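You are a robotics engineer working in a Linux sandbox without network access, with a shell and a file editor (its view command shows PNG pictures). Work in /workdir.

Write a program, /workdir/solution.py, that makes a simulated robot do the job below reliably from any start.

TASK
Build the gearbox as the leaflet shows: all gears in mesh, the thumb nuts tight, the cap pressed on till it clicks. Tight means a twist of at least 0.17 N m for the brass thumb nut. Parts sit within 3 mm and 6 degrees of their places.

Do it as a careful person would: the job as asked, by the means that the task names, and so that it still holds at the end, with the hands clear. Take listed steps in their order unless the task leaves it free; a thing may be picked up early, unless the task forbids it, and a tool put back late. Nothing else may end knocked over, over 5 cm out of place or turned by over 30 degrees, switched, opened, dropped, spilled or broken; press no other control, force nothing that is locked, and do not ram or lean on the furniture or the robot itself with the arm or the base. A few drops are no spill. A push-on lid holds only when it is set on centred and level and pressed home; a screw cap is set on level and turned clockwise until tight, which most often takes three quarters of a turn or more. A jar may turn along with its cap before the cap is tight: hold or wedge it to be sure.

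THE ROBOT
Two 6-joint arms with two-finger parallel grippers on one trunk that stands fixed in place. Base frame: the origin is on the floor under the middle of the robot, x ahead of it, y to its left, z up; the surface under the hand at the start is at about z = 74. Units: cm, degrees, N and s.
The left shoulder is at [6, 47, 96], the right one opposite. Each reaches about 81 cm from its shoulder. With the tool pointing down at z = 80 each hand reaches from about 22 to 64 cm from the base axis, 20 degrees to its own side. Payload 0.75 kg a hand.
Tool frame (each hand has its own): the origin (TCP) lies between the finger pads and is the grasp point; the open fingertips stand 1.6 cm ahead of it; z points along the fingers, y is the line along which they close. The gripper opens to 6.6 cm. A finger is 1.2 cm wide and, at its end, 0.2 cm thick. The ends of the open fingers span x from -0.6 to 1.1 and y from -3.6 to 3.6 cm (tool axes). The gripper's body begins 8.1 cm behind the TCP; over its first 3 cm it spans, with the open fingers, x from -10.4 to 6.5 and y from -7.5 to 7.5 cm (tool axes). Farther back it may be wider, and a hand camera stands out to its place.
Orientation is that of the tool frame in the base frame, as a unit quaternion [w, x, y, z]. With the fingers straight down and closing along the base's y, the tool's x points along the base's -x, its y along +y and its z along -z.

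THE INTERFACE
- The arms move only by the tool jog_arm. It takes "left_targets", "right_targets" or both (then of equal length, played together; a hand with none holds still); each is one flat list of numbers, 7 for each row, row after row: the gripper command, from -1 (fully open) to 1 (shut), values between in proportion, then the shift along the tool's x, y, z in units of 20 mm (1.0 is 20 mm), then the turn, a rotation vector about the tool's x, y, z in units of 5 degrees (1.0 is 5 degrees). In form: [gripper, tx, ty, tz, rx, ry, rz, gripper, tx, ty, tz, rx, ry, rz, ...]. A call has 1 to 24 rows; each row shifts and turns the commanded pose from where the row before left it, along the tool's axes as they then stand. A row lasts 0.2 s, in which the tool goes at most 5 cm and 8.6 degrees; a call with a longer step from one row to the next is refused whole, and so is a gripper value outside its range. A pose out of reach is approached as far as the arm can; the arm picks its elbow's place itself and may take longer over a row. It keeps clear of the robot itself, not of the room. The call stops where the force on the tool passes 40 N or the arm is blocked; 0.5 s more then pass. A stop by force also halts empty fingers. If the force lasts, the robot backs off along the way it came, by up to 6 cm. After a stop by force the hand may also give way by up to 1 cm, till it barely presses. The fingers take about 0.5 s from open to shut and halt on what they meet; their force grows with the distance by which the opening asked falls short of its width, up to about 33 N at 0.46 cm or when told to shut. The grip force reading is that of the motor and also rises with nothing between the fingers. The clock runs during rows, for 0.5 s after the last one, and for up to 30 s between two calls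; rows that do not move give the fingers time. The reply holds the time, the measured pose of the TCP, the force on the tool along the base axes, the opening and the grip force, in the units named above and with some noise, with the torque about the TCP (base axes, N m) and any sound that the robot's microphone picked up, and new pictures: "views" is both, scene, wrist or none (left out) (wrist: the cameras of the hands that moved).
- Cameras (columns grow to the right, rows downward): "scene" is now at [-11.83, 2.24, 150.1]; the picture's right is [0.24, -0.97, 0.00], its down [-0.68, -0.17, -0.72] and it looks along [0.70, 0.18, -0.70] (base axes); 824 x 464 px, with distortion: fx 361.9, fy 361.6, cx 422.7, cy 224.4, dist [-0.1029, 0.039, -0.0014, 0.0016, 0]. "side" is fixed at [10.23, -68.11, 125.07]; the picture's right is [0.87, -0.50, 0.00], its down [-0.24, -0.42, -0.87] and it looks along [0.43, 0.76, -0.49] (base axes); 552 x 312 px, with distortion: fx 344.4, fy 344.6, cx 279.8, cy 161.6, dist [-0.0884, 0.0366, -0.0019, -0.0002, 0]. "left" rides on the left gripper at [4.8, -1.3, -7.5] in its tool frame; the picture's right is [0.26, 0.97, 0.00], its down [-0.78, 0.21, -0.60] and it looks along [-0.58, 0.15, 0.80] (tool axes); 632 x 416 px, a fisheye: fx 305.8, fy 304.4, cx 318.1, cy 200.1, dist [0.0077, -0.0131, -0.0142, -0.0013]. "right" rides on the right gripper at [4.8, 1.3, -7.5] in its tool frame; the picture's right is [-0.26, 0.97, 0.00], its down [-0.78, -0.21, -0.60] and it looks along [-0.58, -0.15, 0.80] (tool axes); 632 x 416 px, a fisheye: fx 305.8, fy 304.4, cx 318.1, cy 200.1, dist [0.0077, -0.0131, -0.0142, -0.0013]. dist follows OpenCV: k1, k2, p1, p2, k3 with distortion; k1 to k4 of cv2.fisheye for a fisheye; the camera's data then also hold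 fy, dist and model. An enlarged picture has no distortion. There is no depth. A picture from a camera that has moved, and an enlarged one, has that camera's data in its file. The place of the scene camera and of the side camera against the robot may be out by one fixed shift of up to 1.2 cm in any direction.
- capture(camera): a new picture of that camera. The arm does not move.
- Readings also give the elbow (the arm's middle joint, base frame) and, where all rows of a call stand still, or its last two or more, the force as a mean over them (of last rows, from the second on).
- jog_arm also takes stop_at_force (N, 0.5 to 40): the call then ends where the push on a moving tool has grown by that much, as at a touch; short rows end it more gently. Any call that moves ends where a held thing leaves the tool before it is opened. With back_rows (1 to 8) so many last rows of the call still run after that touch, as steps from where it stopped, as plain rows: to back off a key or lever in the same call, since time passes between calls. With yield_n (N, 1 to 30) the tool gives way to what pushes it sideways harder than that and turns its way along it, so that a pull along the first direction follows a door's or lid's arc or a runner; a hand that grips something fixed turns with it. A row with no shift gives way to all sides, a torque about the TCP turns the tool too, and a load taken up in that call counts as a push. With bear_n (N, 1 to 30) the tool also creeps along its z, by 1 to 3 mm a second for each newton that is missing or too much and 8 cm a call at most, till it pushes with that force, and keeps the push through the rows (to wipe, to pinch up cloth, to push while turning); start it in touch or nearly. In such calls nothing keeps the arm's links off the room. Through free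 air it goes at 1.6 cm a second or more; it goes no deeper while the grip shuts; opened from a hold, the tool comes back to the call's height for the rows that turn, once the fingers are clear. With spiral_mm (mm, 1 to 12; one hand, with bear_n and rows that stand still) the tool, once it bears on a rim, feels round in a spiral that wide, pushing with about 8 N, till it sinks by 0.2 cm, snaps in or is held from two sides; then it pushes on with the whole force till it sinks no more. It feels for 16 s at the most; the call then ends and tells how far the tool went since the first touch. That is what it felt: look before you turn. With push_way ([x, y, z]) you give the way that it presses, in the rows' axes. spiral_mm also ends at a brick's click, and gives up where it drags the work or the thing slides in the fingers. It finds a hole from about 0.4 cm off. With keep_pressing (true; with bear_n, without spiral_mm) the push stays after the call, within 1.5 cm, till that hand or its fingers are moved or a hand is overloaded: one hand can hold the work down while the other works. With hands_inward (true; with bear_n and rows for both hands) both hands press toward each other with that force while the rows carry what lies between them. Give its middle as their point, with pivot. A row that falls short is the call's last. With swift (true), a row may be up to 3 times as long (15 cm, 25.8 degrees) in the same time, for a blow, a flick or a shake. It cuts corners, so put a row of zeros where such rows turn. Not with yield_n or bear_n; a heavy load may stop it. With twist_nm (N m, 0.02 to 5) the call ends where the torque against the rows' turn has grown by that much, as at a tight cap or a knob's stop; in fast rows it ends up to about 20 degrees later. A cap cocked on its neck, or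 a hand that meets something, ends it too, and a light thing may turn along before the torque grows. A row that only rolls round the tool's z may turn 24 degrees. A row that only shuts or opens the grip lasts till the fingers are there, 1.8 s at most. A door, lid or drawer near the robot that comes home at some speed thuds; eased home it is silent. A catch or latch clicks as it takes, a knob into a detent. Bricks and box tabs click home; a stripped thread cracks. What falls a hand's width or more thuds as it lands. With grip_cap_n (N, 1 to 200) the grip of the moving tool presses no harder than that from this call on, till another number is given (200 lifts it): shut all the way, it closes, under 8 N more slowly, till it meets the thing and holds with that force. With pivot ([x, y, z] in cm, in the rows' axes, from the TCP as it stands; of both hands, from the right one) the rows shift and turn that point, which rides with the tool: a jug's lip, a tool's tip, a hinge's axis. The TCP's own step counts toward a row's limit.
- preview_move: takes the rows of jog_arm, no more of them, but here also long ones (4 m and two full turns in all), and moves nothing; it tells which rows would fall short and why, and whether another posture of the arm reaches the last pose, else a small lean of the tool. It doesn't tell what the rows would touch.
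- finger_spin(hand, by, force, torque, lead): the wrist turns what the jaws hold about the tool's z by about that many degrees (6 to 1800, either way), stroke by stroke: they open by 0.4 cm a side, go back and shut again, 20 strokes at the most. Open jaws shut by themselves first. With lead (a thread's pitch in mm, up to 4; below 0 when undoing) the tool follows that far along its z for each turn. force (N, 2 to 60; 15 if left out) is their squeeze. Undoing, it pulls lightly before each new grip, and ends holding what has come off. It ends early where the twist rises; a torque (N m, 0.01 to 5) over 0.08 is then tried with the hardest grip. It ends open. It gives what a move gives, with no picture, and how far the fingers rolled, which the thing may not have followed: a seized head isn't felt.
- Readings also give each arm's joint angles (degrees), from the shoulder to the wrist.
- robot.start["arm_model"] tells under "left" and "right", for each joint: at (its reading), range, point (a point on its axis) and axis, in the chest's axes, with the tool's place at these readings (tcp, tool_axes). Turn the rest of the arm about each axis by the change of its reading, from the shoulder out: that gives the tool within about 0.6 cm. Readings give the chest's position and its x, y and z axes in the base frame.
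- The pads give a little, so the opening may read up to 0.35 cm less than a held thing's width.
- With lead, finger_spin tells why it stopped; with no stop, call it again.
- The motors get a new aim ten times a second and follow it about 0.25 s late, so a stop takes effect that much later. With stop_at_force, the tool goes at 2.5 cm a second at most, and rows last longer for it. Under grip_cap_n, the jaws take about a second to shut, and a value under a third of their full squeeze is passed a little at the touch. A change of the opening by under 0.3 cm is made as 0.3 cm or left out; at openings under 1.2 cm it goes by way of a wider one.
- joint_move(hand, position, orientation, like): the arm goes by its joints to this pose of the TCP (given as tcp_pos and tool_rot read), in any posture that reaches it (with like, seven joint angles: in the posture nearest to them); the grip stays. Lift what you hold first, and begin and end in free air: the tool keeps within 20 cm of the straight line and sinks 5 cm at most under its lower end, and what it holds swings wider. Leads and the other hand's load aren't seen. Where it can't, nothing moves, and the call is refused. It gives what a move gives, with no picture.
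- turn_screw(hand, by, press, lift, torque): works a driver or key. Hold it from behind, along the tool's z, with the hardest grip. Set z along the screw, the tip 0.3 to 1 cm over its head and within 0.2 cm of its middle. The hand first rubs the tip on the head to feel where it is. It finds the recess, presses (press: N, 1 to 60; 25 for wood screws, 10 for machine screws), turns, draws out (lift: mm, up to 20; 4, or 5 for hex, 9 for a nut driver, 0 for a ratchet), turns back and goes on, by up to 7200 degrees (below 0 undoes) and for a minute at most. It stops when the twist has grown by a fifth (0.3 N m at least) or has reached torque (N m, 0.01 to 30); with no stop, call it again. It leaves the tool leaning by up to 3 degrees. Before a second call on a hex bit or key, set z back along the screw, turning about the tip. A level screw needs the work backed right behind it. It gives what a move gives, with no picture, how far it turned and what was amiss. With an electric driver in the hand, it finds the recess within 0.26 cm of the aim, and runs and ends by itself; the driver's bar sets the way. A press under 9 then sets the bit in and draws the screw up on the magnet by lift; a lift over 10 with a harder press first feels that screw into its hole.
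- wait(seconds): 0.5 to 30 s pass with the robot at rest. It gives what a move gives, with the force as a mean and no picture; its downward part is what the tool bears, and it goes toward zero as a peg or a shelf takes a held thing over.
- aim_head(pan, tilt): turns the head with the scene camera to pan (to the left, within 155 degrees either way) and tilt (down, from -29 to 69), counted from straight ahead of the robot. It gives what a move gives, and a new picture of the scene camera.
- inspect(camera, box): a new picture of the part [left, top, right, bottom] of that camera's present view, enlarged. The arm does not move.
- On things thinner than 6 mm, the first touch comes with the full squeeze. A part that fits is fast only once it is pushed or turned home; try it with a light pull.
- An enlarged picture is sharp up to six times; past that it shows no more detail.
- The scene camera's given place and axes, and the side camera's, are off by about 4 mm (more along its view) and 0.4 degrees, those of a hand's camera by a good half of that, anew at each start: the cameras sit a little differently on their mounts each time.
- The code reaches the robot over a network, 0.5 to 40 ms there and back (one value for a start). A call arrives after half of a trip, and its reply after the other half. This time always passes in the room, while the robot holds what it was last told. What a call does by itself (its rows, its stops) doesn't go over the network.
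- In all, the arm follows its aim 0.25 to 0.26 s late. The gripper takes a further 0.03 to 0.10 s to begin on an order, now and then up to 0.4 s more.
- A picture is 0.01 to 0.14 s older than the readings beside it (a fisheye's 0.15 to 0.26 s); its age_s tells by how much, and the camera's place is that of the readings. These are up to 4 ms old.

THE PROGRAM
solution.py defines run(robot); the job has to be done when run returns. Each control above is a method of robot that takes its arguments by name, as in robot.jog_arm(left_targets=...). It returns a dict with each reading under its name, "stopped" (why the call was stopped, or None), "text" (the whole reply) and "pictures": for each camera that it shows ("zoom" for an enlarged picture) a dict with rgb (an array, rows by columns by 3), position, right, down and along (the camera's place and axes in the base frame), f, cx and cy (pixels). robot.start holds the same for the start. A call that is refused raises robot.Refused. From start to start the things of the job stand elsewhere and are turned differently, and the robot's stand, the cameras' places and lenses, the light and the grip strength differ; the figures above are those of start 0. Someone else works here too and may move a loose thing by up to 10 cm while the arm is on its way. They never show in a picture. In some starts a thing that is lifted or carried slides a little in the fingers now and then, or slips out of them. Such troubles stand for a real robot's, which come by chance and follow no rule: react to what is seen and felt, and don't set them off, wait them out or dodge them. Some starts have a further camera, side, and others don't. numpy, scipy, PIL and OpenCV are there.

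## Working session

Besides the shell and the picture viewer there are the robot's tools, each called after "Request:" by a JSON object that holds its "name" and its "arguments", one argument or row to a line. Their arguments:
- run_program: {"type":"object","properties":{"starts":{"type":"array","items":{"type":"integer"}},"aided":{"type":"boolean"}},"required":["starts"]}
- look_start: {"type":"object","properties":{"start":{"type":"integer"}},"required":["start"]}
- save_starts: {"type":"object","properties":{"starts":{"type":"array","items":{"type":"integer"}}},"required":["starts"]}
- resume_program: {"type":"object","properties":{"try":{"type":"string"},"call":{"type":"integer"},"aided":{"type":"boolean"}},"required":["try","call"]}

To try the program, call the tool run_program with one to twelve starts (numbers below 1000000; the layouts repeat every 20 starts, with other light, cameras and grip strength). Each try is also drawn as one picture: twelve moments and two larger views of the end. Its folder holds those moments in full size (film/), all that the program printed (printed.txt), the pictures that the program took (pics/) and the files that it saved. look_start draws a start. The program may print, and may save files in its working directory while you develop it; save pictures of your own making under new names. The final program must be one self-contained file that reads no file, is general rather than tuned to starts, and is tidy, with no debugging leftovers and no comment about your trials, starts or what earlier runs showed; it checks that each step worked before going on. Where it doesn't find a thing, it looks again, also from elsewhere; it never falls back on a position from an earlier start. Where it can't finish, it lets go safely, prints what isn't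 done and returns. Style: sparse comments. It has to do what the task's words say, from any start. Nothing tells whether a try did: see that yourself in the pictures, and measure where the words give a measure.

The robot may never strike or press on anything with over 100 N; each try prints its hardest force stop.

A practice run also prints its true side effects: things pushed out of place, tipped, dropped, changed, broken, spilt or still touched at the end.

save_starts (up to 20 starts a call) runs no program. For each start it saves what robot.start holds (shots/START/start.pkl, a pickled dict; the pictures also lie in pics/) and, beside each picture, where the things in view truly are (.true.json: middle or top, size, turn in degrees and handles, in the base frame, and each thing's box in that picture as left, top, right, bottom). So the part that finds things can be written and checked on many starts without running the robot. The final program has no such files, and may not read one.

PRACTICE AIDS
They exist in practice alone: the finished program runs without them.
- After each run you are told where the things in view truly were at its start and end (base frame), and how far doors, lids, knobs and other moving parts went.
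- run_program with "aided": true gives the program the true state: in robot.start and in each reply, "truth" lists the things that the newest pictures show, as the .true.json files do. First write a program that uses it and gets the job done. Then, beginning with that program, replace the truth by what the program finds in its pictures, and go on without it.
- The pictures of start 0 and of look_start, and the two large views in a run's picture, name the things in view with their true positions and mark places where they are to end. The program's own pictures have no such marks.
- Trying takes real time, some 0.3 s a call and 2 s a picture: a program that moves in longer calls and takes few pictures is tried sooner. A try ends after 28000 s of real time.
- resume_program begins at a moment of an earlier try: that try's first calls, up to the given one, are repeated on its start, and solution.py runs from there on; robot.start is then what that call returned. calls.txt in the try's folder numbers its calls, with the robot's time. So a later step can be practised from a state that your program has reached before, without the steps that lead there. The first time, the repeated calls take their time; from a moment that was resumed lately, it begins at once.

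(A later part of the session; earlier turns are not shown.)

```bash
cd /workdir && cat src/h_job.py
```

```text
# The seat's height on the base; over it, where a part meets its guide, counts as entered and is let go;
# the opening and the height on the part for pressing it home.
Fitting = namedtuple('Fitting', 'seat entry entered release press_gap press_height')
FITTINGS = dict(bearing=Fitting(1.33, 1.42, 1.1, 0.55, 1.25, 0.7), ring=Fitting(1.2, 2.5, 0.6, 0, 0.0, 1.19),
                planet=Fitting(1.3, 1.15, 0.8, 0, 1.2, 2.3), sun=Fitting(1.3, 1.2, 0.8, 0, 0.0, 7.2),
                cover=Fitting(2.5, 2.95, 1.6, 0, 3.0, 2.2), nut=Fitting(4.7, 1.15, 0.85, 0.55, 0, 0),
                crank=Fitting(6.7, 1.05, 0.45, 0, 1.8, 0.95), cap=Fitting(7.7, 0.8, 0.55, 0.3, 0.7, 1.3))
FOOTPRINT = [np.c_[box(*limits), np.zeros(4)] for limits in ((-7.1, 7.1, -7.1, 7.1), (-10.1, -7, -2, 2))]
STEPS = ['bearing'] * 4 + ['ring'] + ['planet'] * 3 + ['sun', 'cover'] + ['nut'] * 3 + ['crank', 'cap']
TIGHT, PITCH, NUT_GAP = 0.17, 0.1, 3.05


def leading_corner(T):
    """The point of the fingertips that touches first when the tool comes down at the pose T."""
    return PINCH - 0.5 * X * np.clip(T[2, 0] / 0.09, -1, 1)


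def sweep(arm, stud, stroke):
    """Points around the space that a hand over `stud` takes up while it rolls between the two angles of `stroke`."""
    motor = polar(13.5, arm.azimuth(stud) - np.linspace(stroke[0] - 22, stroke[1] + 22, 30))
    rings = [(circle(r, n=48), z) for r, z in ((5, 4), (7, 6), (10, 8), (10, 10.5), (10, 13), (9, 16), (9, 19), (9, 23))]
    return stud + np.array([np.r_[p, z] for ring, z in rings + [(motor, z) for z in (10, 13, 16, 19)] for p in ring])


class Job(Bench):
    """The steps of the leaflet."""
    phase = 30

    def swept(self, station):
        return [np.vstack([apply(self.rig.base, outline), apply(station, outline)]) for outline in FOOTPRINT]

    def in_the_way(self, station):
        areas = self.swept(station)
        return [part for part in self.loose if min(outside(area, part.points).min() for area in areas) < 1.2]

    def choose_station(self, anew):
        """A place for the base between the arms, where every stud can be reached from straight above."""
        base, fixed, options = self.rig.base, np.vstack([self.strip, self.clutter]), []
        front = self.chart.cells[self.top][:, 0].min()
        for place in [base[:3, 3]] + [(x, y, self.table) for x in range(32, 46) for y in range(-12, 13)]:
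            station = pose(place, base[:3, :3])
            studs = np.min([arm.distance(apply(station, np.c_[STUDS, np.zeros(3)])) for arm in self.arms], 0)
            cost = 0.5 * effort(studs + 7).sum() + max(studs.max() - 56, 0) ** 2 + min(3 * max(abs(place[1]) - 2, 0), 15)
            shift = norm(station[:3, 3] - base[:3, 3])
            if anew and shift < 2:
                continue
            far = [arm.distance(station[:3, 3]) for arm in self.arms]
            for part in self.loose:
                direct = min(effort(max(d, arm.distance(part.place))) for d, arm in zip(far, self.arms))
                cost += 0.4 * min(direct, 2.5 + effort(min(far)))
            cost += 10 * max(0.8 - min(outside(area, fixed).min() for area in self.swept(station)), 0)
            cost += sum(1.2 + 0.5 * part.shape.radius for part in self.in_the_way(station)) + 3 * max(front + 6 - place[0], 0)
            options.append((cost + 0.08 * shift + 3.0 * (shift > 0), station))
        log('station', [(round(c, 1), T[:2, 3].round(1).tolist()) for c, T in sorted(options, key=cheapest)[:3]])  #dbg
        return min(options, key=cheapest)[1]

    def drag(self, station):
        """Tows the base by the post that leads the way or by the sun's shaft, or part of the way by its tab."""
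        base, near, others = self.rig.base, self.obstacles(), self.surroundings()
        way = station[:3, 3] - base[:3, 3]
        handles = [(pose(np.r_[p, 2.2], yaw=a), 1.29, 1.0) for p in STUDS for a in range(0, 360, 15)]
        handles += [(pose((-9.6, 0, 1.8), yaw=a), 0.85, min(1, 4 / norm(way))) for a in (90, -90)]
        handles += [(sun.T @ grip, WIDTHS['sun'], 1.0) for sun in self.of_kind('sun') for grip in turns(pose(4.6 * Z), 0)]
        options = []
        for grip, width, share in handles:
            lever = base[:3, :3] @ grip[:3, 3]
            skew = abs(np.cross(lever, way)[2]) / norm(way) / 4 + (lever @ way < -norm(way))
            for arm in self.arms:
                for lean in LEANS + (35, 40):
                    hand = hand_on(grip, lean)
                    cost = skew + 0.4 * (lean / 20) ** 2 + self.strain(arm, base @ hand, width + 1.3, near)
                    if cost < 30:
                        cost += self.strain(arm, pose(share * way) @ base @ hand, width + 1.0, others)
                        options.append((cost, arm, hand, width, share))
        cost, arm, hand, width, share = min(options, key=cheapest)
        log('DRAG', cost, arm.side, 'lean', tilt_of(-hand), 'width', width, way)  #dbg
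        self.use(arm)
        arm.grip = 1 - (width + 1.3) / 3.3
        self.travel(arm, pose(5.5 * Z) @ base @ hand)
        self.see_base(arm)
        self.take(arm, self.rig.base @ hand, width)
        held, goal = inv(arm.tool) @ self.rig.base, pose(share * way) @ arm.tool
        self.rig.loosen(0.5, 5)
        arm.move(goal, pace=1.0)
        for _ in range(2):
            arm.shift((apply(goal, PINCH) - apply(arm.tool, PINCH)) * (1, 1, 0), 2)
        self.rig.state[30:32] = (arm.tool @ held)[:2, 3]
        self.release(arm)
        self.see_base(arm)

    def place_base(self, anew=False):
        for _ in range(12):
            station = self.choose_station(anew)
            if norm(station[:3, 3] - self.rig.base[:3, 3]) < 0.1:
                return
            blockers = self.in_the_way(station)
            for part in sorted(blockers, key=lambda part: -part.shape.height):
                if not self.relay(part, station[:3, 3], self.swept(station)):
                    raise Setback(f'there is no place for the {part.kind}')
            if blockers:
                self.survey()
            else:
                self.drag(station)
                anew = False
        raise Setback('the base does not get within reach')

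    def seats(self, kind):
        """The poses on the base that the next part of this kind may take."""
        places, yaw, period = [(0, 0)], 0, PERIODS[kind]
        if kind == 'bearing':
            places = PINS
        elif kind == 'planet':
            places, yaw = PINS[1:], 15 - 3 * yaw_of(self.of_kind('ring')[0].T)
        elif kind == 'sun':
            phases = [15 - yaw_of(planet.T) for planet in self.of_kind('planet')]
            yaw, period = phases[0] + np.mean([wrap(phase - phases[0], 30) for phase in phases]), 30
        elif kind == 'cover':
            yaw = 30
        elif kind == 'nut':
            places = STUDS
        elif kind in ('crank', 'cap'):
            sun = self.of_kind('sun')[0].T
            places, yaw, period = [apply(sun, 6.5 * Z)[:2]], yaw_of(sun) + self.phase, 60 if kind == 'crank' else 0
        vacant = [p for p in places if all(norm(part.place[:2] - p) > 1 for part in self.of_kind(kind))]
        return [T for p in vacant for T in turns(pose(np.r_[p, FITTINGS[kind].seat], yaw=yaw), period)]

    def fetch(self, kind):
        """Picks up the next part of a kind and holds it over its seat. Gives the arm and that seat."""
        targets = [self.rig.base @ seat for seat in self.seats(kind)]
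        for aim in HEAD_AIMS:
            if not any(part.kind == kind for part in self.loose):
                self.survey(aim=aim)
        parts = [part for part in self.loose if part.kind == kind]
        if not parts:
            raise Setback(f'no {kind} is to be seen')
        part = min(parts, key=lambda part: norm(part.place - self.rig.base[:3, 3]))
        goal = min(targets, key=lambda T: norm(T[:3, 3] - part.place))[:3, 3]
        for bound in (3.5, 7, 12, np.inf):
            plan = self.plan(part, targets)
            log('plan', kind, plan.cost)  #dbg
            if plan.cost < bound + 2 * (kind == 'ring') or bound == np.inf or not self.relay(part, goal):
                break
        if plan.cost > 15:
            raise Setback(f'the {kind} is out of reach')
        seat = inv(self.rig.base) @ plan.target
        self.pick(part, plan)
        clear = max(FITTINGS[kind].entry + 2.4, self.height() - seat[2, 3] + 1.5 if kind in ('ring', 'cover', 'crank') else 0)
        self.travel(plan.arm, pose(clear * Z) @ plan.target @ inv(plan.arm.held))
        return plan.arm, seat

    def height(self):
        return max(T[2, 3] + shape.height for shape, T in self.assembly)

    def measure(self, view, part, extra=(), lifts=()):
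        """Fits a part that is on the base, perhaps lifted or cocked, to the picture. Gives the share of its edges found."""
        base, period = self.rig.base, PERIODS[part.kind]
        others = [(shape, base @ T) for shape, T in self.assembly if T is not part.T] + list(extra)

        def best(guesses, *sigma):
            fits = [view.refine(alone(part.kind), T, sigma + (5 if period else 0.01,), others) for T in guesses]
            return max(fits, key=lambda fit: fit.support)

        raised = [base @ pose(lift * Z) @ part.T for lift in lifts or [0]]
        turned = [pose(yaw=a) for a in (np.linspace(-1, 1, 5) * min(period / 3, 8) if period else [0])]
        fit = best([T @ turn for T in raised for turn in turned], 0.05, 0.05, 0.5 if lifts else 0.03, 1.5, 1.5)
        if lifts and fit.support < 0.5:
            cocked = [pose(R=rot(tilt * heading(a))) for tilt in (7, 16) for a in range(0, 360, 60)]
            other = best([T @ tilt for T in raised[1:] for tilt in cocked], 0.08, 0.08, 0.5, 4, 4)
            fit = other if other.support > fit.support + 0.04 else fit
        log(' measure', part.kind, fit.support, offset(inv(base @ part.T) @ fit.T))  #dbg
        snap('m' + part.kind, view, alone(part.kind), fit.T, others)  #dbg
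        if fit.support > 0.35:
            part.T = inv(base) @ fit.T
        return fit.support

    def see_shaft(self):
        """Measures where the top of the sun's shaft is and how its hexagon is turned."""
        sun, = self.of_kind('sun')
        self.revisit(sun)
        self.see_base(self.busy)
        T = self.rig.base @ sun.T
        view = self.busy.look(apply(T, 6.3 * Z), 2.0)
        guesses = [T @ pose(5.4 * Z, yaw=a) for a in range(0, 60, 5)]
        fit = view.locate([(SHAFT, pose(-5.4 * Z))], guesses, 0.4, [0.1, 0.1, 0.03, 0.5, 0.5, 5], level=True, keep=6)
        log(' shaft', fit.support, offset(inv(guesses[0]) @ fit.T))  #dbg
        snap('shaft', view, [(SHAFT, pose(-5.4 * Z))], fit.T)  #dbg
        if fit.support > 0.4:
            sun.T = inv(self.rig.base) @ fit.T @ pose(-5.4 * Z)

    def aim(self, arm, seat):
        """Looks at the load and the base. Gives the load's seat and the tool's pose for it."""
        kind = self.load.kind
        self.in_hand(arm)
        load = [(self.load.shape, arm.tool @ arm.held)]
        view = self.see_base(arm, load)
        for mate in self.of_kind(dict(planet='ring', sun='planet').get(kind)):
            self.measure(view, mate, load)
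        seat = min(self.seats(kind), key=lambda T: norm(difference(T, seat) * np.repeat([20, 1], 3)))
        return seat, self.rig.base @ seat @ inv(arm.held)

    def insert(self, arm, seat):
        """Lowers the load onto its seat, drawing back and aiming anew where it does not enter."""
        kind = self.load.kind
        fitting = FITTINGS[kind]
        for _ in range(5):
            above = arm.tool
            seat, goal = self.aim(arm, seat)
            foot = arm.held[:3, 3]
            arm.line_up(pose(fitting.entry * Z) @ goal, foot, 0.05)
            arm.dip(pose(fitting.entry * Z) @ goal, foot, 0.08, 0.25)
            arm.lower(pose(fitting.release * Z) @ goal, foot, 9 if fitting.release else 6, 0.3 if fitting.release else 0.6)
            if arm.over(goal, foot) < fitting.entered:
                return seat
            log(' NOT IN')  #dbg
            self.phase += 20 * (kind == 'crank')
            arm.relax()
            arm.rise(above[2, 3] - arm.tool[2, 3])
        raise Setback(f'the {kind} does not go in')

    def press(self, arm, part, seat, beyond):
        """Presses a part home with the fingertips."""
        fitting, turned = FITTINGS[part.kind], pose(R=arm.tool[:3, :3])
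        corner = leading_corner(turned)
        goal = pose(apply(self.rig.base @ seat, fitting.press_height * Z)) @ turned @ pose(-corner)
        lift = part.place[2] - seat[2, 3]
        arm.open(fitting.press_gap)
        self.travel(arm, pose(max(lift + 2.5, 4.5 * (part.kind == 'cover')) * Z) @ goal)
        arm.line_up(pose(lift * Z) @ goal, corner, 0.07)
        arm.dip(pose(lift * Z) @ goal, corner, 0.1, 0.05)
        with suppress(Setback):
            if arm.lower(pose(-beyond * Z) @ goal, corner, 27, 0.15, 0.28) < 0.15:
                arm.push(goal, corner, 18)
        log(' pressed', (apply(arm.tool, corner) - apply(goal, corner)) * 10)  #dbg
        arm.relax()
        arm.rise(4.5)

    def check(self, arm, part, seat):
        """How far a part that has been let go stands above its seat."""
        view = self.see_base(arm, [(part.shape, self.rig.base @ part.T)])
        part.T = seat.copy()
        support = self.measure(view, part, lifts=list(np.arange(0, FITTINGS[part.kind].entry, 0.25)))
        truth(part.kind)  #dbg
        if support < 0.35:
            raise Setback(f'the {part.kind} is not on its seat')
        return part.place[2] - seat[2, 3]

    def way_in(self, helper, arm, stud):
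        """How the free hand gets onto the ring: the cost, a pose outside, the pose there and the stroke left to the other."""
        options = []
        for spot in apply(self.rig.base, np.c_[repeated(polar(5.95, np.array([60, 80, 100, 120])), 3), np.full(12, 2.4)]):
            for way in helper.azimuth(spot) + np.arange(-75, 76, 15) if norm(spot - stud) > 6.5 else []:
                for lean, roll in product((30, 38, 46, 54), range(-150, 151, 30)):
                    touch = pose(spot, tool_down(way, lean)) @ pose(yaw=roll)
                    touch = touch @ pose(-leading_corner(touch))
                    low = min(apply(touch, solid.corners)[:, 2].min() for solid in PALM) - self.table
                    back = pose(7 * Z + 5 * (spot - stud) / norm(spot - stud)) @ touch
                    options.append((max(3 - low, 0) ** 2 + lean / 40, back, touch))
        best = (np.inf, None, None, None)
        for length in (167, 143, 119, 95):
            stroke = (-160, length - 160) if arm.side == 'left' else (160 - length, 160)
            points = np.vstack([self.obstacles(), sweep(arm, stud, stroke)])
            for cost, back, touch in options:
                cost += (167 - length) / 70
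                for T in (pose(0.5 * Z) @ touch, pose(2 * Z) @ touch, back):
                    cost += self.strain(helper, T, 0, points) if cost < best[0] else 0
                if cost < best[0]:
                    best = cost, back, touch, stroke
        return best

    def steady(self, helper, back, touch):
        """Holds the base down with the free hand."""
        helper.grip, corner = 1.0, leading_corner(touch)
        self.travel(helper, back)
        helper.line_up(touch, corner, 0.12, 0.7)
        helper.dip(touch, corner, 0.15, 0)
        if helper.lower(pose(-0.6 * Z) @ touch, corner, 9, 0.3) < 0.1:
            raise Setback('the free hand missed the ring')

    def run_down(self, arm, stroke, lift):
        """Turns the nut stroke by stroke until it resists."""
        level = arm.tool[2, 3]
        for _ in range(int((lift + 0.2) / PITCH * 360 / np.ptp(stroke)) + 1):
            arm.regrip(stroke[0], NUT_GAP)
            if abs(arm.gap - WIDTHS['nut']) > 0.35 or arm.tool[2, 3] < level - 0.55:
                raise Setback('the fingers lost the nut')
            try:
                arm.jog(arm.roll_rows(stroke[1]), twist_nm=0.16)
            except Setback as stop:
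                if 'torque' in str(stop):
                    return
                raise
            log(' stroke', arm.gap, arm.reply[arm.side + '_wrist_torque'][2], arm.tool[:3, 3], arm.reply[arm.partner.side + '_contact_force'])  #dbg
            if arm.tool[2, 3] < level - 0.2:
                arm.shift(0.25 * Z)

    def wring(self, arm):
        """Turns the nut on in small steps until it is well tight. Gives the twist that it bore."""
        idle, torques = np.mean([arm.creep(2) for _ in range(4)]), [0]
        arm.shut()
        for _ in range(15):
            torques.append(arm.creep(3) - idle)
            twist = np.mean(sorted(torques)[-2:])
            if twist > TIGHT + 0.09:
                break
        log(' twist', idle, np.array(torques), arm.gap, arm.reply[arm.side + '_finger_force'], arm.tool[:3, 3], arm.reply[arm.partner.side + '_contact_force'])  #dbg
        arm.open(NUT_GAP)
        return twist

    def access(self, nut, seat):
        """The cost, the hand that turns, the one that holds, the latter's two poses and the stroke."""
        stud, points, options = (self.rig.base @ seat)[:3, 3], self.obstacles(nut), []
        for arm, helper in (self.arms, self.arms[::-1]):
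            cost = self.strain(arm, pose(stud + (0.7 + TIP) * Z, tool_down(arm.azimuth(stud))), NUT_GAP, points)
            if cost < 10:
                more, *way = self.way_in(helper, arm, stud)
                options.append((cost + more, arm, helper, *way))
        return min(options, key=cheapest, default=[np.inf] * 6)

    def tighten(self, nut, seat):
        """Screws a nut home with one hand while the other holds the base."""
        cost, arm, helper, back, touch, stroke = self.access(nut, seat)
        if cost > 22:
            self.place_base(anew=True)
            raise Setback('the hands could not get at the nut')
        log('STEADY', cost, arm.side, stroke, apply(touch, PINCH), tilt_of(-touch), helper.chain.wrist(touch))  #dbg
        planned, lift = self.rig.base, max(nut.place[2] - seat[2, 3], 0)
        stud = (planned @ seat)[:3, 3]
        around = pose(stud + (max(lift + 0.2, 0.7) + TIP) * Z, tool_down(arm.azimuth(stud))) @ pose(-0.1 * X)
        self.use(arm)
        arm.grip = 1 - (NUT_GAP + 0.5) / 3.3
        self.travel(arm, pose(4.5 * Z) @ around)
        self.see_base(arm)
        moved = self.rig.base @ inv(planned)
        self.take(arm, moved @ around, WIDTHS['nut'], 1.6)
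        arm.relax()
        arm.regrip(np.mean(stroke), NUT_GAP)
        self.steady(helper, moved @ back, moved @ touch)
        pressing = helper.command
        for _ in range(3):
            if lift > 0.05:
                self.run_down(arm, stroke, lift)
            arm.open(NUT_GAP)
            helper.send([pressing])
            arm.jog(arm.roll_rows(np.mean(stroke) - 30))
            twist, lift = self.wring(arm), max(lift, 0.1)
            if twist > TIGHT + 0.04:
                break
        helper.relax()
        helper.move(pose(1.5 * Z) @ helper.tool, moved @ back)
        self.travel(helper, self.rest_pose(helper))
        arm.rise(4.5)
        arm.jog(arm.roll_rows(0))
        if self.check(arm, nut, seat) > 0.15 or twist < TIGHT + 0.04:
            raise Setback('the nut is not tight')
        print(f'nut tightened to {twist:.2f} N m')

    def revisit(self, part):
        """Brings a hand over a part that has been put on the base."""
        there = self.rig.base @ part.T
        plan = self.plan(Part(part.kind, there), [there])
        if plan.arm is None:
            raise Setback(f'the {part.kind} is out of reach')
        self.use(plan.arm)
        plan.arm.grip = 1 - (WIDTHS[part.kind] + 1.3) / 3.3
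        self.travel(plan.arm, pose(4.5 * Z) @ there @ plan.hand)

    def fit(self, kind):
        """Puts the next part of a kind on the base, unless one is there already, and brings it home."""
        if self.pending is None:
            if kind == 'crank':
                self.see_shaft()
            self.seat = self.insert(*self.fetch(kind))
            self.pending = self.load
            self.pending.T = inv(self.rig.base) @ self.busy.tool @ self.busy.held
            self.loose.remove(self.pending)
            self.release(self.busy)
        else:
            self.revisit(self.pending)
        arm, part, seat = self.busy, self.pending, self.seat
        arm.clicks, lift = 0, self.check(arm, part, seat)
        if kind == 'nut':
            self.tighten(part, seat)
        else:
            for beyond in (-0.05, 0, 0.1, 0.2, 0.3):
                if lift < 0.17 and (kind != 'cap' or arm.clicks):
                    break
                self.press(arm, part, seat, beyond)
                lift = self.check(arm, part, seat)
            if lift > 0.25:
                raise Setback(f'the {kind} does not go home')
        self.fitted.append(part)
        self.pending = None

    def attempt(self, step, *arguments):
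        """Does a step, and after a setback clears the hands, looks anew and tries again."""
        for tried in range(6):
            try:
                if tried:
                    self.withdraw()
                    if self.head_error is not None:
                        self.survey()
                return step(*arguments)
            except (Setback, self.robot.Refused) as setback:
                print('setback:', setback)
                log('SETBACK', setback)  #dbg
        raise Setback('it failed again and again')

    def build(self):
        self.attempt(self.start)
        self.attempt(self.place_base)
        checkpoint(self, 'base')  #dbg
        for kind in STEPS[len(self.fitted):]:
            self.attempt(self.fit, kind)
            checkpoint(self, kind)  #dbg


def run(robot):
    job = Job(robot)
    try:
        job.build()
        print('the gearbox is built')
    except Setback as setback:
        print(f'not done ({setback}):', ', '.join(STEPS[len(job.fitted):]))
    finally:
        with suppress(Setback, robot.Refused):
            job.withdraw()
```

```bash
cd /workdir && cat src/a_geom.py src/b_parts.py src/c_view.py
```

```text
"""Builds the planetary gearbox: bearings, ring, planets, sun, cover, thumb nuts, crank, cap.

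Units are cm, degrees and N. A pose is a 4 x 4 matrix; a part's origin is the middle of its foot.
"""
from collections import namedtuple
from contextlib import suppress
from functools import lru_cache
from itertools import product

import cv2
import numpy as np
from scipy.spatial import ConvexHull, cKDTree
from scipy.spatial.transform import Rotation

X, Y, Z = np.eye(3)
TIP = 1.6
Fit = namedtuple('Fit', 'T support information')


def rot(v):
    return cv2.Rodrigues(np.radians(np.asarray(v, float)))[0]


def rotvec(R):
    return np.degrees(Rotation.from_matrix(R[:3, :3]).as_rotvec())


def pose(p=(0, 0, 0), R=None, yaw=0.0):
    T = np.eye(4)
    T[:3, :3] = rot(Z * yaw) if R is None else R
    T[:3, 3] = p
    return T


def inv(T):
    return pose(-T[:3, :3].T @ T[:3, 3], T[:3, :3].T)


def apply(T, P):
    return np.asarray(P, float) @ T[:3, :3].T + T[:3, 3]


def nudge(d):
    return pose(d[:3], rot(d[3:]))


def offset(T):
    return np.r_[T[:3, 3], rotvec(T)]


def difference(A, B):
    """The shift and turn from B to A, along the base's axes."""
    return np.r_[A[:3, 3] - B[:3, 3], rotvec(A[:3, :3] @ B[:3, :3].T)]


def yaw_of(T):
    return np.degrees(np.arctan2(T[1, 0] - T[0, 1], T[0, 0] + T[1, 1]))


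def tilt_of(T):
    return np.degrees(np.arccos(np.clip(T[2, 2], -1, 1)))


def wrap(a, period=360.0):
    return (a + period / 2) % period - period / 2


def heading(a):
    return np.array([np.cos(np.radians(a)), np.sin(np.radians(a)), 0.0])


def bearing_of(v):
    return np.degrees(np.arctan2(v[1], v[0]))


def norm(v):
    return float(np.linalg.norm(v))


def polar(r, a):
    a = np.radians(a)
    return np.stack([r * np.cos(a), r * np.sin(a)], -1)


def circle(r, centre=(0, 0), n=36):
    return polar(r, np.arange(n) * 360 / n) + centre[:2]


def box(x0, x1, y0, y1):
    return np.array([[x0, y0], [x1, y0], [x1, y1], [x0, y1]], float)


def repeated(points, n):
    return np.vstack([np.asarray(points, float) @ rot(Z * 360 * k / n)[:2, :2].T for k in range(n)])


def mirrored(half):
    """An outline's half at y <= 0, followed by its mirror image."""
    half = np.asarray(half, float)
    return np.vstack([half, half[::-1] * [1, -1]])


class Layer:
    """Outlines (the first is the outer one) drawn out from z0 to z1.

    `edges` names those that show in pictures: top, bottom, sides."""
    CELL = 0.025

    def __init__(self, z0, z1, edges, *outlines):
        self.z0, self.z1, self.edges, self.outlines = z0, z1, edges, outlines
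        self.corner = outlines[0].min(0) - 4 * self.CELL
        w, h = ((outlines[0].max(0) - self.corner) / self.CELL + 5).astype(int)
        grid = np.zeros((h, w), np.uint8)
        cv2.fillPoly(grid, [np.int32((o - self.corner) / self.CELL * 16) for o in outlines], 1, shift=4)
        self.grid = cv2.erode(grid, np.ones((3, 3), np.uint8)) > 0

    def hides(self, P, eye):
        d = eye - P
        dz = np.where(np.abs(d[:, 2]) < 1e-6, 1e-6, d[:, 2])
        a, b = (self.z0 + 0.015 - P[:, 2]) / dz, (self.z1 - 0.015 - P[:, 2]) / dz
        lo, hi = np.maximum(np.minimum(a, b), 0), np.minimum(np.maximum(a, b), 1)
        hidden = np.zeros(len(P), bool)
        k = np.nonzero(hi > lo)[0]
        t = lo[k, None] + (hi - lo)[k, None] * np.linspace(0, 1, 14)
        cell = np.rint((P[k, None, :2] + t[..., None] * d[k, None, :2] - self.corner) / self.CELL).astype(int)
        h, w = self.grid.shape
        hidden[k] = self.grid[cell[..., 1].clip(0, h - 1), cell[..., 0].clip(0, w - 1)].any(1)
        return hidden


class Shape:
    """A rigid thing made of layers, with points and tangents along its edges."""

    def __init__(self, step, *layers):
        self.step, self.layers = step, layers
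        self.height = max(layer.z1 for layer in layers)
        middle, self.radius = cv2.minEnclosingCircle(np.float32(np.vstack([layer.outlines[0] for layer in layers])))
        self.middle = np.r_[middle, 0]
        points, tangents = [np.zeros((0, 3))], [np.zeros((0, 3))]
        for layer in layers:
            for outline in layer.outlines:
                d = np.roll(outline, -1, 0) - outline
                length = np.hypot(*d.T)
                n = np.maximum(1, np.rint(length / step)).astype(int)
                i = np.repeat(np.arange(len(outline)), n)
                share = (np.arange(len(i)) - np.repeat(np.cumsum(n) - n, n) + 0.5) / n[i]
                for letter, z in (('t', layer.z1), ('b', layer.z0)):
                    if letter in layer.edges:
                        points.append(np.c_[outline[i] + share[:, None] * d[i], np.full(len(i), z)])
                        tangents.append(np.c_[d[i] / length[i, None], np.zeros(len(i))])
        self.points, self.tangents = np.vstack(points), np.vstack(tangents)

    def edges(self, eye):
        points, tangents = [self.points], [self.tangents]
        for layer in self.layers:
            if 's' in layer.edges:
                outline = layer.outlines[0]
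                d, e = np.roll(outline, -1, 0) - outline, eye[:2] - outline
                facing = d[:, 0] * e[:, 1] - d[:, 1] * e[:, 0] < 0
                n = max(2, int((layer.z1 - layer.z0) / self.step))
                z = layer.z0 + (layer.z1 - layer.z0) * (np.arange(n) + 0.5) / n
                for corner in outline[facing != np.roll(facing, 1)]:
                    points.append(np.c_[np.tile(corner, (n, 1)), z])
                    tangents.append(np.tile(Z, (n, 1)))
        return np.vstack(points), np.vstack(tangents)

    def hides(self, P, eye):
        hidden = np.zeros(len(P), bool)
        for layer in self.layers:
            hidden |= layer.hides(P, eye)
        return hidden


class Solid:
    """The convex hull of some corners."""

    def __init__(self, corners):
        self.corners, self.hull = np.asarray(corners, float), ConvexHull(corners)
        self.planes = self.hull.equations

    def distance(self, P):
        return (P @ self.planes[:, :3].T + self.planes[:, 3]).max(1)

    def edges(self, eye):
        facing = self.planes[:, :3] @ eye + self.planes[:, 3] > 0
        ends = np.array([self.corners[np.delete(self.hull.simplices[i], k)] for i in np.nonzero(facing)[0]
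                         for k in range(3) if not facing[self.hull.neighbors[i, k]]])
        d = ends[:, 1] - ends[:, 0]
        share = np.linspace(0.04, 0.96, 24)[:, None, None]
        return (ends[:, 0] + share * d).reshape(-1, 3), np.tile(d / np.linalg.norm(d, axis=1)[:, None], (24, 1))

    def hides(self, P, eye):
        return P[:, 2] < TIP - 3.5


def gear_layers():
    full = repeated(mirrored([(1.41, -0.24), (1.8, -0.235), (2.07, -0.065)]), 12)
    roof = repeated(mirrored([(1.41, -0.147), (1.8, -0.1), (2.07, -0.038)]), 12)
    return Layer(0.1, 1.0, 't', full), Layer(1.0, 1.2, 't', roof)


def base_shape():
    plate = repeated(polar(1.18, np.linspace(0, 90, 6)) + 6.105, 4)
    layers = [Layer(0.2, 1.2, 't', plate), Layer(1.2, 1.4, 'b', circle(7.155, n=120), circle(6.65, n=120)),
              Layer(1.4, 1.61, 't', circle(7.155, n=120), circle(6.78, n=120)),
              Layer(0, 3.41, 'ts', box(-10.03, -9.18, -1.96, 1.96)), Layer(0, 1.2, '', box(-9.18, -7, -1.96, 1.96))]
    for p in PINS:
        layers += [Layer(1.2, 1.33, 't', circle(0.535, p, 14)), Layer(1.33, 2.5, 's', circle(0.38, p, 24)),
                   Layer(2.5, 2.75, 't', circle(0.265, p, 12))]
    for p in STUDS:
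        layers += [Layer(1.2, 3.68, 'tbs', circle(0.645, p, 20)), Layer(3.68, 5.72, 's', circle(0.3, p, 24)),
                   Layer(5.72, 5.82, 't', circle(0.2, p, 12))]
    return Shape(0.25, *layers)


def bearing_shape():
    return Shape(0.12, Layer(0, 0.7, 'ts', circle(1.08), circle(0.445, n=18)),
                 Layer(0.69, 0.7, 't', circle(0.935), circle(0.62, n=24)))


def ring_shape():
    def teeth(root, tip):
        return repeated([(5.745, -root), (5.167, -tip), (5.167, tip), (5.745, root)], 36)
    return Shape(0.3, Layer(0, 0.95, '', circle(6.6, n=120), teeth(0.34, 0.1)),
                 Layer(0.95, 1.19, 't', circle(6.528, n=120), teeth(0.196, 0.063)))


def planet_shape():
    return Shape(0.16, *gear_layers(), Layer(1.2, 2.2, 'tbs', circle(1.104)),
                 Layer(2.2, 2.3, 't', circle(1.005), circle(0.448, n=18)))


def sun_shape():
    return Shape(0.16, *gear_layers(), Layer(1.2, 5.4, 'tbs', circle(0.95)), Layer(5.4, 6.25, 'tbs', circle(0.75, n=6)),
                 Layer(6.25, 6.4, 't', circle(0.618, n=6)), Layer(6.4, 7.1, 'ts', circle(0.403, n=16)),
                 Layer(7.1, 7.2, 't', circle(0.302, n=16)))


def cover_shape():
    arm = np.vstack([polar(1.81, np.linspace(-55, -25.9, 4)), polar(1.112, np.linspace(-134.7, -45.3, 7)) + (4.2, 0),
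                     [(6.6, -0.79)]])
    outline = repeated(mirrored(arm), 3)
    holes = [circle(0.341, p, 12) for p in polar(4.2, np.array([0, 120, 240]))]
    legs = [Layer(0, 1.31, 'bs', leg) for leg in repeated(box(5.82, 6.6, -0.79, 0.79), 3).reshape(3, 4, 2)]
    return Shape(0.25, Layer(1.31, 1.5, 'b', outline), Layer(1.5, 2.2, 't', outline, circle(1.03, n=24), *holes), *legs)


def nut_shape():
    return Shape(0.12, Layer(0.35, 1.45, 'bs', circle(1.15)), Layer(1.45, 1.6, 't', circle(1.045), circle(0.341, n=14)))


def crank_shape():
    arm = mirrored([(1.07, -0.74), (5.45, -0.74), (5.8, -0.364)])
    return Shape(0.2, Layer(0, 0.2, 'b', circle(1.303)), Layer(0.2, 0.95, 'ts', circle(1.303), circle(0.768, n=6)),
                 Layer(0, 0.89, 't', arm), Layer(1.6, 2.9, 's', circle(0.74, (5, 0), 24)),
                 Layer(2.9, 3.29, 't', circle(0.507, (5, 0), 18)))


def cap_shape():
    return Shape(0.12, Layer(0, 1.21, 'tbs', circle(1.003)), Layer(1.21, 1.4, '', circle(0.3, n=8)))


def fingers(gap, length=4.5):
    """The two tapering fingers, from their tips back, in the tool's axes."""
    return [Solid([(x, side * (gap / 2 + y), TIP - h) for h in (0, length) for x in (-0.18 - 0.365 * h, 0.83 + 0.183 * h)
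                   for y in (0.1 * h, 0.14 + 0.48 * h)]) for side in (1, -1)]


def block(xs, ys, zs):
    return Solid([(x, y, z) for x in xs for y in ys for z in zs])


def knuckles(gap):
    """The fingers' thick roots."""
    return [Solid([(x, side * (gap / 2 + y), TIP - h) for h, xs, ys in (
        (4.5, (-1.85, 1.7), (0.45, 2.3)), (5.6, (-2.3, 2.0), (0.55, 2.6)), (6.6, (-2.7, 3.0), (0.65, 2.6)),
        (9.2, (-2.9, 3.0), (0.7, 2.6))) for x in xs for y in ys]) for side in (1, -1)]


PINS = np.vstack([(0, 0), polar(3.6, np.array([90, 210, 330]))])
STUDS = polar(4.2, np.array([30, 150, 270]))
SHAPES = dict(base=base_shape(), bearing=bearing_shape(), ring=ring_shape(), planet=planet_shape(), sun=sun_shape(),
              cover=cover_shape(), nut=nut_shape(), crank=crank_shape(), cap=cap_shape())
SHAFT = Shape(0.06, *SHAPES['sun'].layers[3:])
PERIODS = dict(base=360, bearing=0, ring=10, planet=30, sun=60, cover=120, nut=0, crank=360, cap=0)
PALM = [block((-2.8, 3.3), (-7.5, 7.5), (-7.6, -11)), block((3.3, 6.5), (-2.3, 2.3), (-7.2, -10)),
        block((-11.5, 0), (-3, 3), (-9.8, -16)), block((-5, 5), (-5, 5), (-11, -24))]


def alone(kind):
    return [(SHAPES[kind], np.eye(4))]


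@lru_cache(None)
def hand_solids(gap):
    return fingers(gap) + knuckles(gap) + PALM

def camera_pose(picture):
    axes = np.column_stack([picture['right'], picture['down'], picture['along']])
    return pose(picture['position'], Rotation.from_matrix(axes).as_matrix())


def enlarge(robot, camera, lens, middle, half):
    """An enlarged picture `half` to either side of `middle`, both given in the plane 1 cm before the camera."""
    size = np.array(lens['rgb'].shape[1::-1])
    ends = np.array([[middle[0] + k * half, middle[1], 1] for k in (-1, 1)])
    K = np.array([[lens['f'], 0, lens['cx']], [0, lens.get('fy', lens['f']), lens['cy']], [0, 0, 1.0]])
    if lens.get('model') == 'fisheye':
        uv = cv2.fisheye.distortPoints(ends[None, :, :2].copy(), K, np.array(lens['dist'], float))[0]
    else:
        uv = cv2.projectPoints(ends, np.zeros(3), np.zeros(3), K, np.array(lens.get('dist', np.zeros(5)), float))[0][:, 0]
    extent = np.array([np.clip(abs(uv[1, 0] - uv[0, 0]) / 2, 25, size[0] / 2), 6])
    centre = np.clip(uv.mean(0), extent, size - extent)
    return robot.inspect(camera=camera, box=np.r_[centre - extent, centre + extent].astype(int).tolist())['pictures']['zoom']


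def panorama(robot, pan, tilt):
    """The whole work area in one large picture, pieced together from enlargements of the head camera."""
    lens = robot.aim_head(pan=pan, tilt=tilt)['pictures']['scene']
    f, size = 1700.0, np.array([2100, 800])
    total, weight = np.zeros((*size[::-1], 3), np.float32), np.zeros((*size[::-1], 1), np.float32)
    for middle in [(x, y) for x in (0, -0.4, 0.4) for y in (-0.113, 0.113)]:
        tile = enlarge(robot, 'scene', lens, middle, 0.225)
        k = f / tile['f']
        M = np.array([[k, 0, size[0] / 2 - k * tile['cx']], [0, k, size[1] / 2 - k * tile['cy']]])
        share = np.minimum.outer(*[np.minimum(np.arange(n), np.arange(n)[::-1]) for n in tile['rgb'].shape[:2]])
        image = cv2.warpAffine(np.float32(tile['rgb']), M, size, flags=cv2.INTER_CUBIC, borderMode=cv2.BORDER_REPLICATE)
        share = cv2.warpAffine(np.float32(share), M, size)[..., None]
        total, weight = total + image * share, weight + share
    rgb = np.uint8((total / np.maximum(weight, 1e-3)).clip(0, 255))
    return View(rgb, f, size / 2, camera_pose(tile))


class View:
    """An enlarged (pinhole) picture and the pose of its camera."""

    def __init__(self, rgb, f, centre, T):
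        self.rgb, self.f, self.centre, self.T = rgb, f, np.array(centre, float), T
        self.size = np.array(self.rgb.shape[1::-1])
        self.image = cv2.GaussianBlur(np.float32(self.rgb / 255.0) ** 0.75 * 255, (0, 0), 0.8)
        self.masked = np.zeros(self.rgb.shape[:2], np.uint8)

    def crop(self, point, radius):
        uv, half = self.project(point), radius * self.f / norm(point - self.T[:3, 3]) + 20
        lo = np.clip(uv - half, 0, self.size - 16).astype(int)
        hi = np.clip(uv + half, lo + 16, self.size).astype(int)
        return View(self.rgb[lo[1]:hi[1], lo[0]:hi[0]], self.f, self.centre - lo, self.T)

    def project(self, P):
        Q = apply(inv(self.T), P)
        return self.centre + self.f * Q[..., :2] / np.maximum(Q[..., 2:], 0.5)

    def on_level(self, uv, z):
        ray = self.T[:3, :3] @ np.r_[(np.asarray(uv) - self.centre) / self.f, 1]
        return self.T[:3, 3] + ray * (z - self.T[2, 3]) / ray[2]

    def cover(self, solids, T, margin):
        """Leaves out what lies behind these solids."""
        for solid in solids:
            outline = cv2.convexHull(np.int32(self.project(apply(T, solid.corners)).clip(-9000, 9000)))
            cv2.fillPoly(self.masked, [outline], 1)
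            cv2.polylines(self.masked, [outline], True, 1, int(2 * margin * self.f / 10) + 1)

    def shows(self, uv, margin=4):
        ok = ((uv > margin) & (uv < self.size - 1 - margin)).all(1)
        cell = np.rint(uv[ok]).astype(int)
        ok[ok] = self.masked[cell[:, 1], cell[:, 0]] == 0
        return ok

    def visible(self, parts, T, others=()):
        """Edge points and tangents, in the frame T, of `parts` (shape, pose in T) that the camera sees."""
        eye = apply(inv(T), self.T[:3, 3])
        found = []
        for shape, S in parts:
            P, D = shape.edges(apply(inv(S), eye))
            found.append(np.c_[apply(S, P), D @ S[:3, :3].T])
        found = np.vstack(found)
        found = found[self.shows(self.project(apply(T, found[:, :3])))]
        for shape, S in list(parts) + [(shape, inv(T) @ W) for shape, W in others]:
            found = found[~shape.hides(apply(inv(S), found[:, :3]), apply(inv(S), eye))]
        return found[:, :3], found[:, 3:]

    def normals(self, P, D, T):
        uv = self.project(apply(T, P))
        d = self.project(apply(T, P + 0.01 * D)) - uv
        return uv, d[:, ::-1] * [1, -1] / (np.hypot(*d.T)[:, None] + 1e-9)

    def profiles(self, uv, normal, reach):
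        """Colour contrast across each edge point, from -reach to reach pixels."""
        line = uv[:, None] + np.arange(-reach - 1, reach + 2)[None, :, None] * normal[:, None]
        along = (normal[:, ::-1] * [1, -1])[:, None]
        colour = sum(cv2.remap(self.image, np.float32(line + k * along), None, cv2.INTER_LINEAR,
                               borderMode=cv2.BORDER_REPLICATE) for k in (-1.5, 0, 1.5)) / 3
        return np.linalg.norm(colour[:, 2:] - colour[:, :-2], axis=2) / 2

    def nearest_edges(self, uv, normal, reach):
        g = self.profiles(uv, normal, reach + 1)
        left, mid, right = g[:, :-2], g[:, 1:-1], g[:, 2:]
        place = np.arange(-reach, reach + 1) + ((left - right) / np.minimum(2 * (left - 2 * mid + right), -1e-6)).clip(-1, 1)
        strength = (mid >= left) * (mid > right) * mid ** 2 / (mid ** 2 + 6 ** 2)
        best = np.argmax(strength * np.exp(-(place / reach) ** 2 * 1.5), 1)
        rows = np.arange(len(uv))
        return place[rows, best], strength[rows, best]

    def edge_maps(self, blur):
        """For eight directions, how near each pixel is to a sharp edge facing that way."""
        gx, gy = cv2.Sobel(self.image, -1, 1, 0) / 8, cv2.Sobel(self.image, -1, 0, 1) / 8
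        xx, xy, yy = (gx * gx).sum(2), (gx * gy).sum(2), (gy * gy).sum(2)
        power, angle = xx + yy, np.arctan2(2 * xy, xx - yy)
        strength = power / (power + 7 ** 2) * (self.masked == 0)
        maps = []
        for k in range(8):
            m = np.float32(strength * np.maximum(np.cos(angle - k * np.pi / 4), 0) ** 2)
            m = cv2.dilate(m, np.ones((blur, blur), np.uint8))
            maps.append(cv2.GaussianBlur(m, (0, 0), blur / 2) - 0.5 * cv2.blur(m, (6 * blur + 1, 6 * blur + 1)))
        return np.array(maps)

    def search(self, parts, guesses, reach, others=(), level=False, keep=3):
        """The best poses found by sliding each guess up to `reach` cm across the picture."""
        scale = self.f / norm(guesses[0][:3, 3] - self.T[:3, 3])
        stride = int(np.clip(round(reach * scale / 18), 2, 4))
        maps = self.edge_maps(stride + 1 | 1)
        span = int(reach * scale / stride + 1)
        pad = span * stride + 2
        maps = np.pad(maps, ((0, 0), (pad, pad), (pad, pad)))
        ranked = []
        for T in guesses:
            P, D = self.visible(parts, T, others)
            if len(P) < 12:
                continue
            uv, normal = self.normals(P, D, T)
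            facing = np.rint(np.arctan2(normal[:, 1], normal[:, 0]) / np.pi * 8).astype(int) % 8
            score = np.zeros((2 * span + 1, 2 * span + 1), np.float32)
            for k, (u, v) in zip(facing, np.rint(uv).astype(int) + 2):
                score += maps[k, v:v + 2 * span * stride + 1:stride, u:u + 2 * span * stride + 1:stride]
            score /= len(P) + 10
            middle = apply(T, P.mean(0))
            for _ in range(2):
                v, u = np.unravel_index(score.argmax(), score.shape)
                shift = (np.array([u, v]) - span) * stride
                if level:
                    move = pose(self.on_level(self.project(middle) + shift, middle[2]) - middle)
                else:
                    move = self.T @ nudge(np.degrees([0, 0, 0, -shift[1], shift[0], 0]) / self.f) @ inv(self.T)
                ranked.append((score[v, u], move @ T))
                score[max(v - 2, 0):v + 3, max(u - 2, 0):u + 3] = -1
        return [T for _, T in sorted(ranked, key=lambda item: -item[0])[:keep]]

    def refine(self, parts, T, sigma, others=(), prior=None, reaches=(9, 6, 4, 3, 2)):
        """Fits the edges to the picture, held to `prior` by `sigma`. The support is the share of edges found."""
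        prior = T if prior is None else prior
        stiffness = np.diag(1 / np.asarray(sigma, float) ** 2)
        for i, reach in enumerate(reaches):
            if i % 2 == 0:
                P, D = self.visible(parts, T, others)
            if len(P) < 12:
                return Fit(T, 0.0, np.zeros((6, 6)))
            uv, normal = self.normals(P, D, T)
            miss, strength = self.nearest_edges(uv, normal, reach)
            J = np.column_stack([((self.project(apply(T @ nudge(e), P)) - uv) * normal).sum(1) * 1e3
                                 for e in np.eye(6) * 1e-3])
            away, step = offset(inv(prior) @ T), np.zeros(6)
            for _ in range(4):
                w = strength / (1 + ((miss - J @ step) / (0.25 * reach)) ** 2) ** 2 * 40 / max(len(P), 120)
                step = np.linalg.solve(J.T @ (J * w[:, None]) + stiffness, J.T @ (w * miss) - stiffness @ away)
            T = T @ nudge(step)
        return Fit(T, np.sum(strength * np.exp(-(miss - J @ step) ** 2 / 1.5)) / (len(P) + 5), J.T @ (J * w[:, None]))

    def locate(self, parts, guesses, reach, sigma, others=(), level=False, keep=3):
        fits = [self.refine(parts, T, sigma, others) for T in self.search(parts, guesses, reach, others, level, keep)]
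        return max(fits, key=lambda fit: fit.support, default=Fit(guesses[0], 0.0, np.zeros((6, 6))))
```

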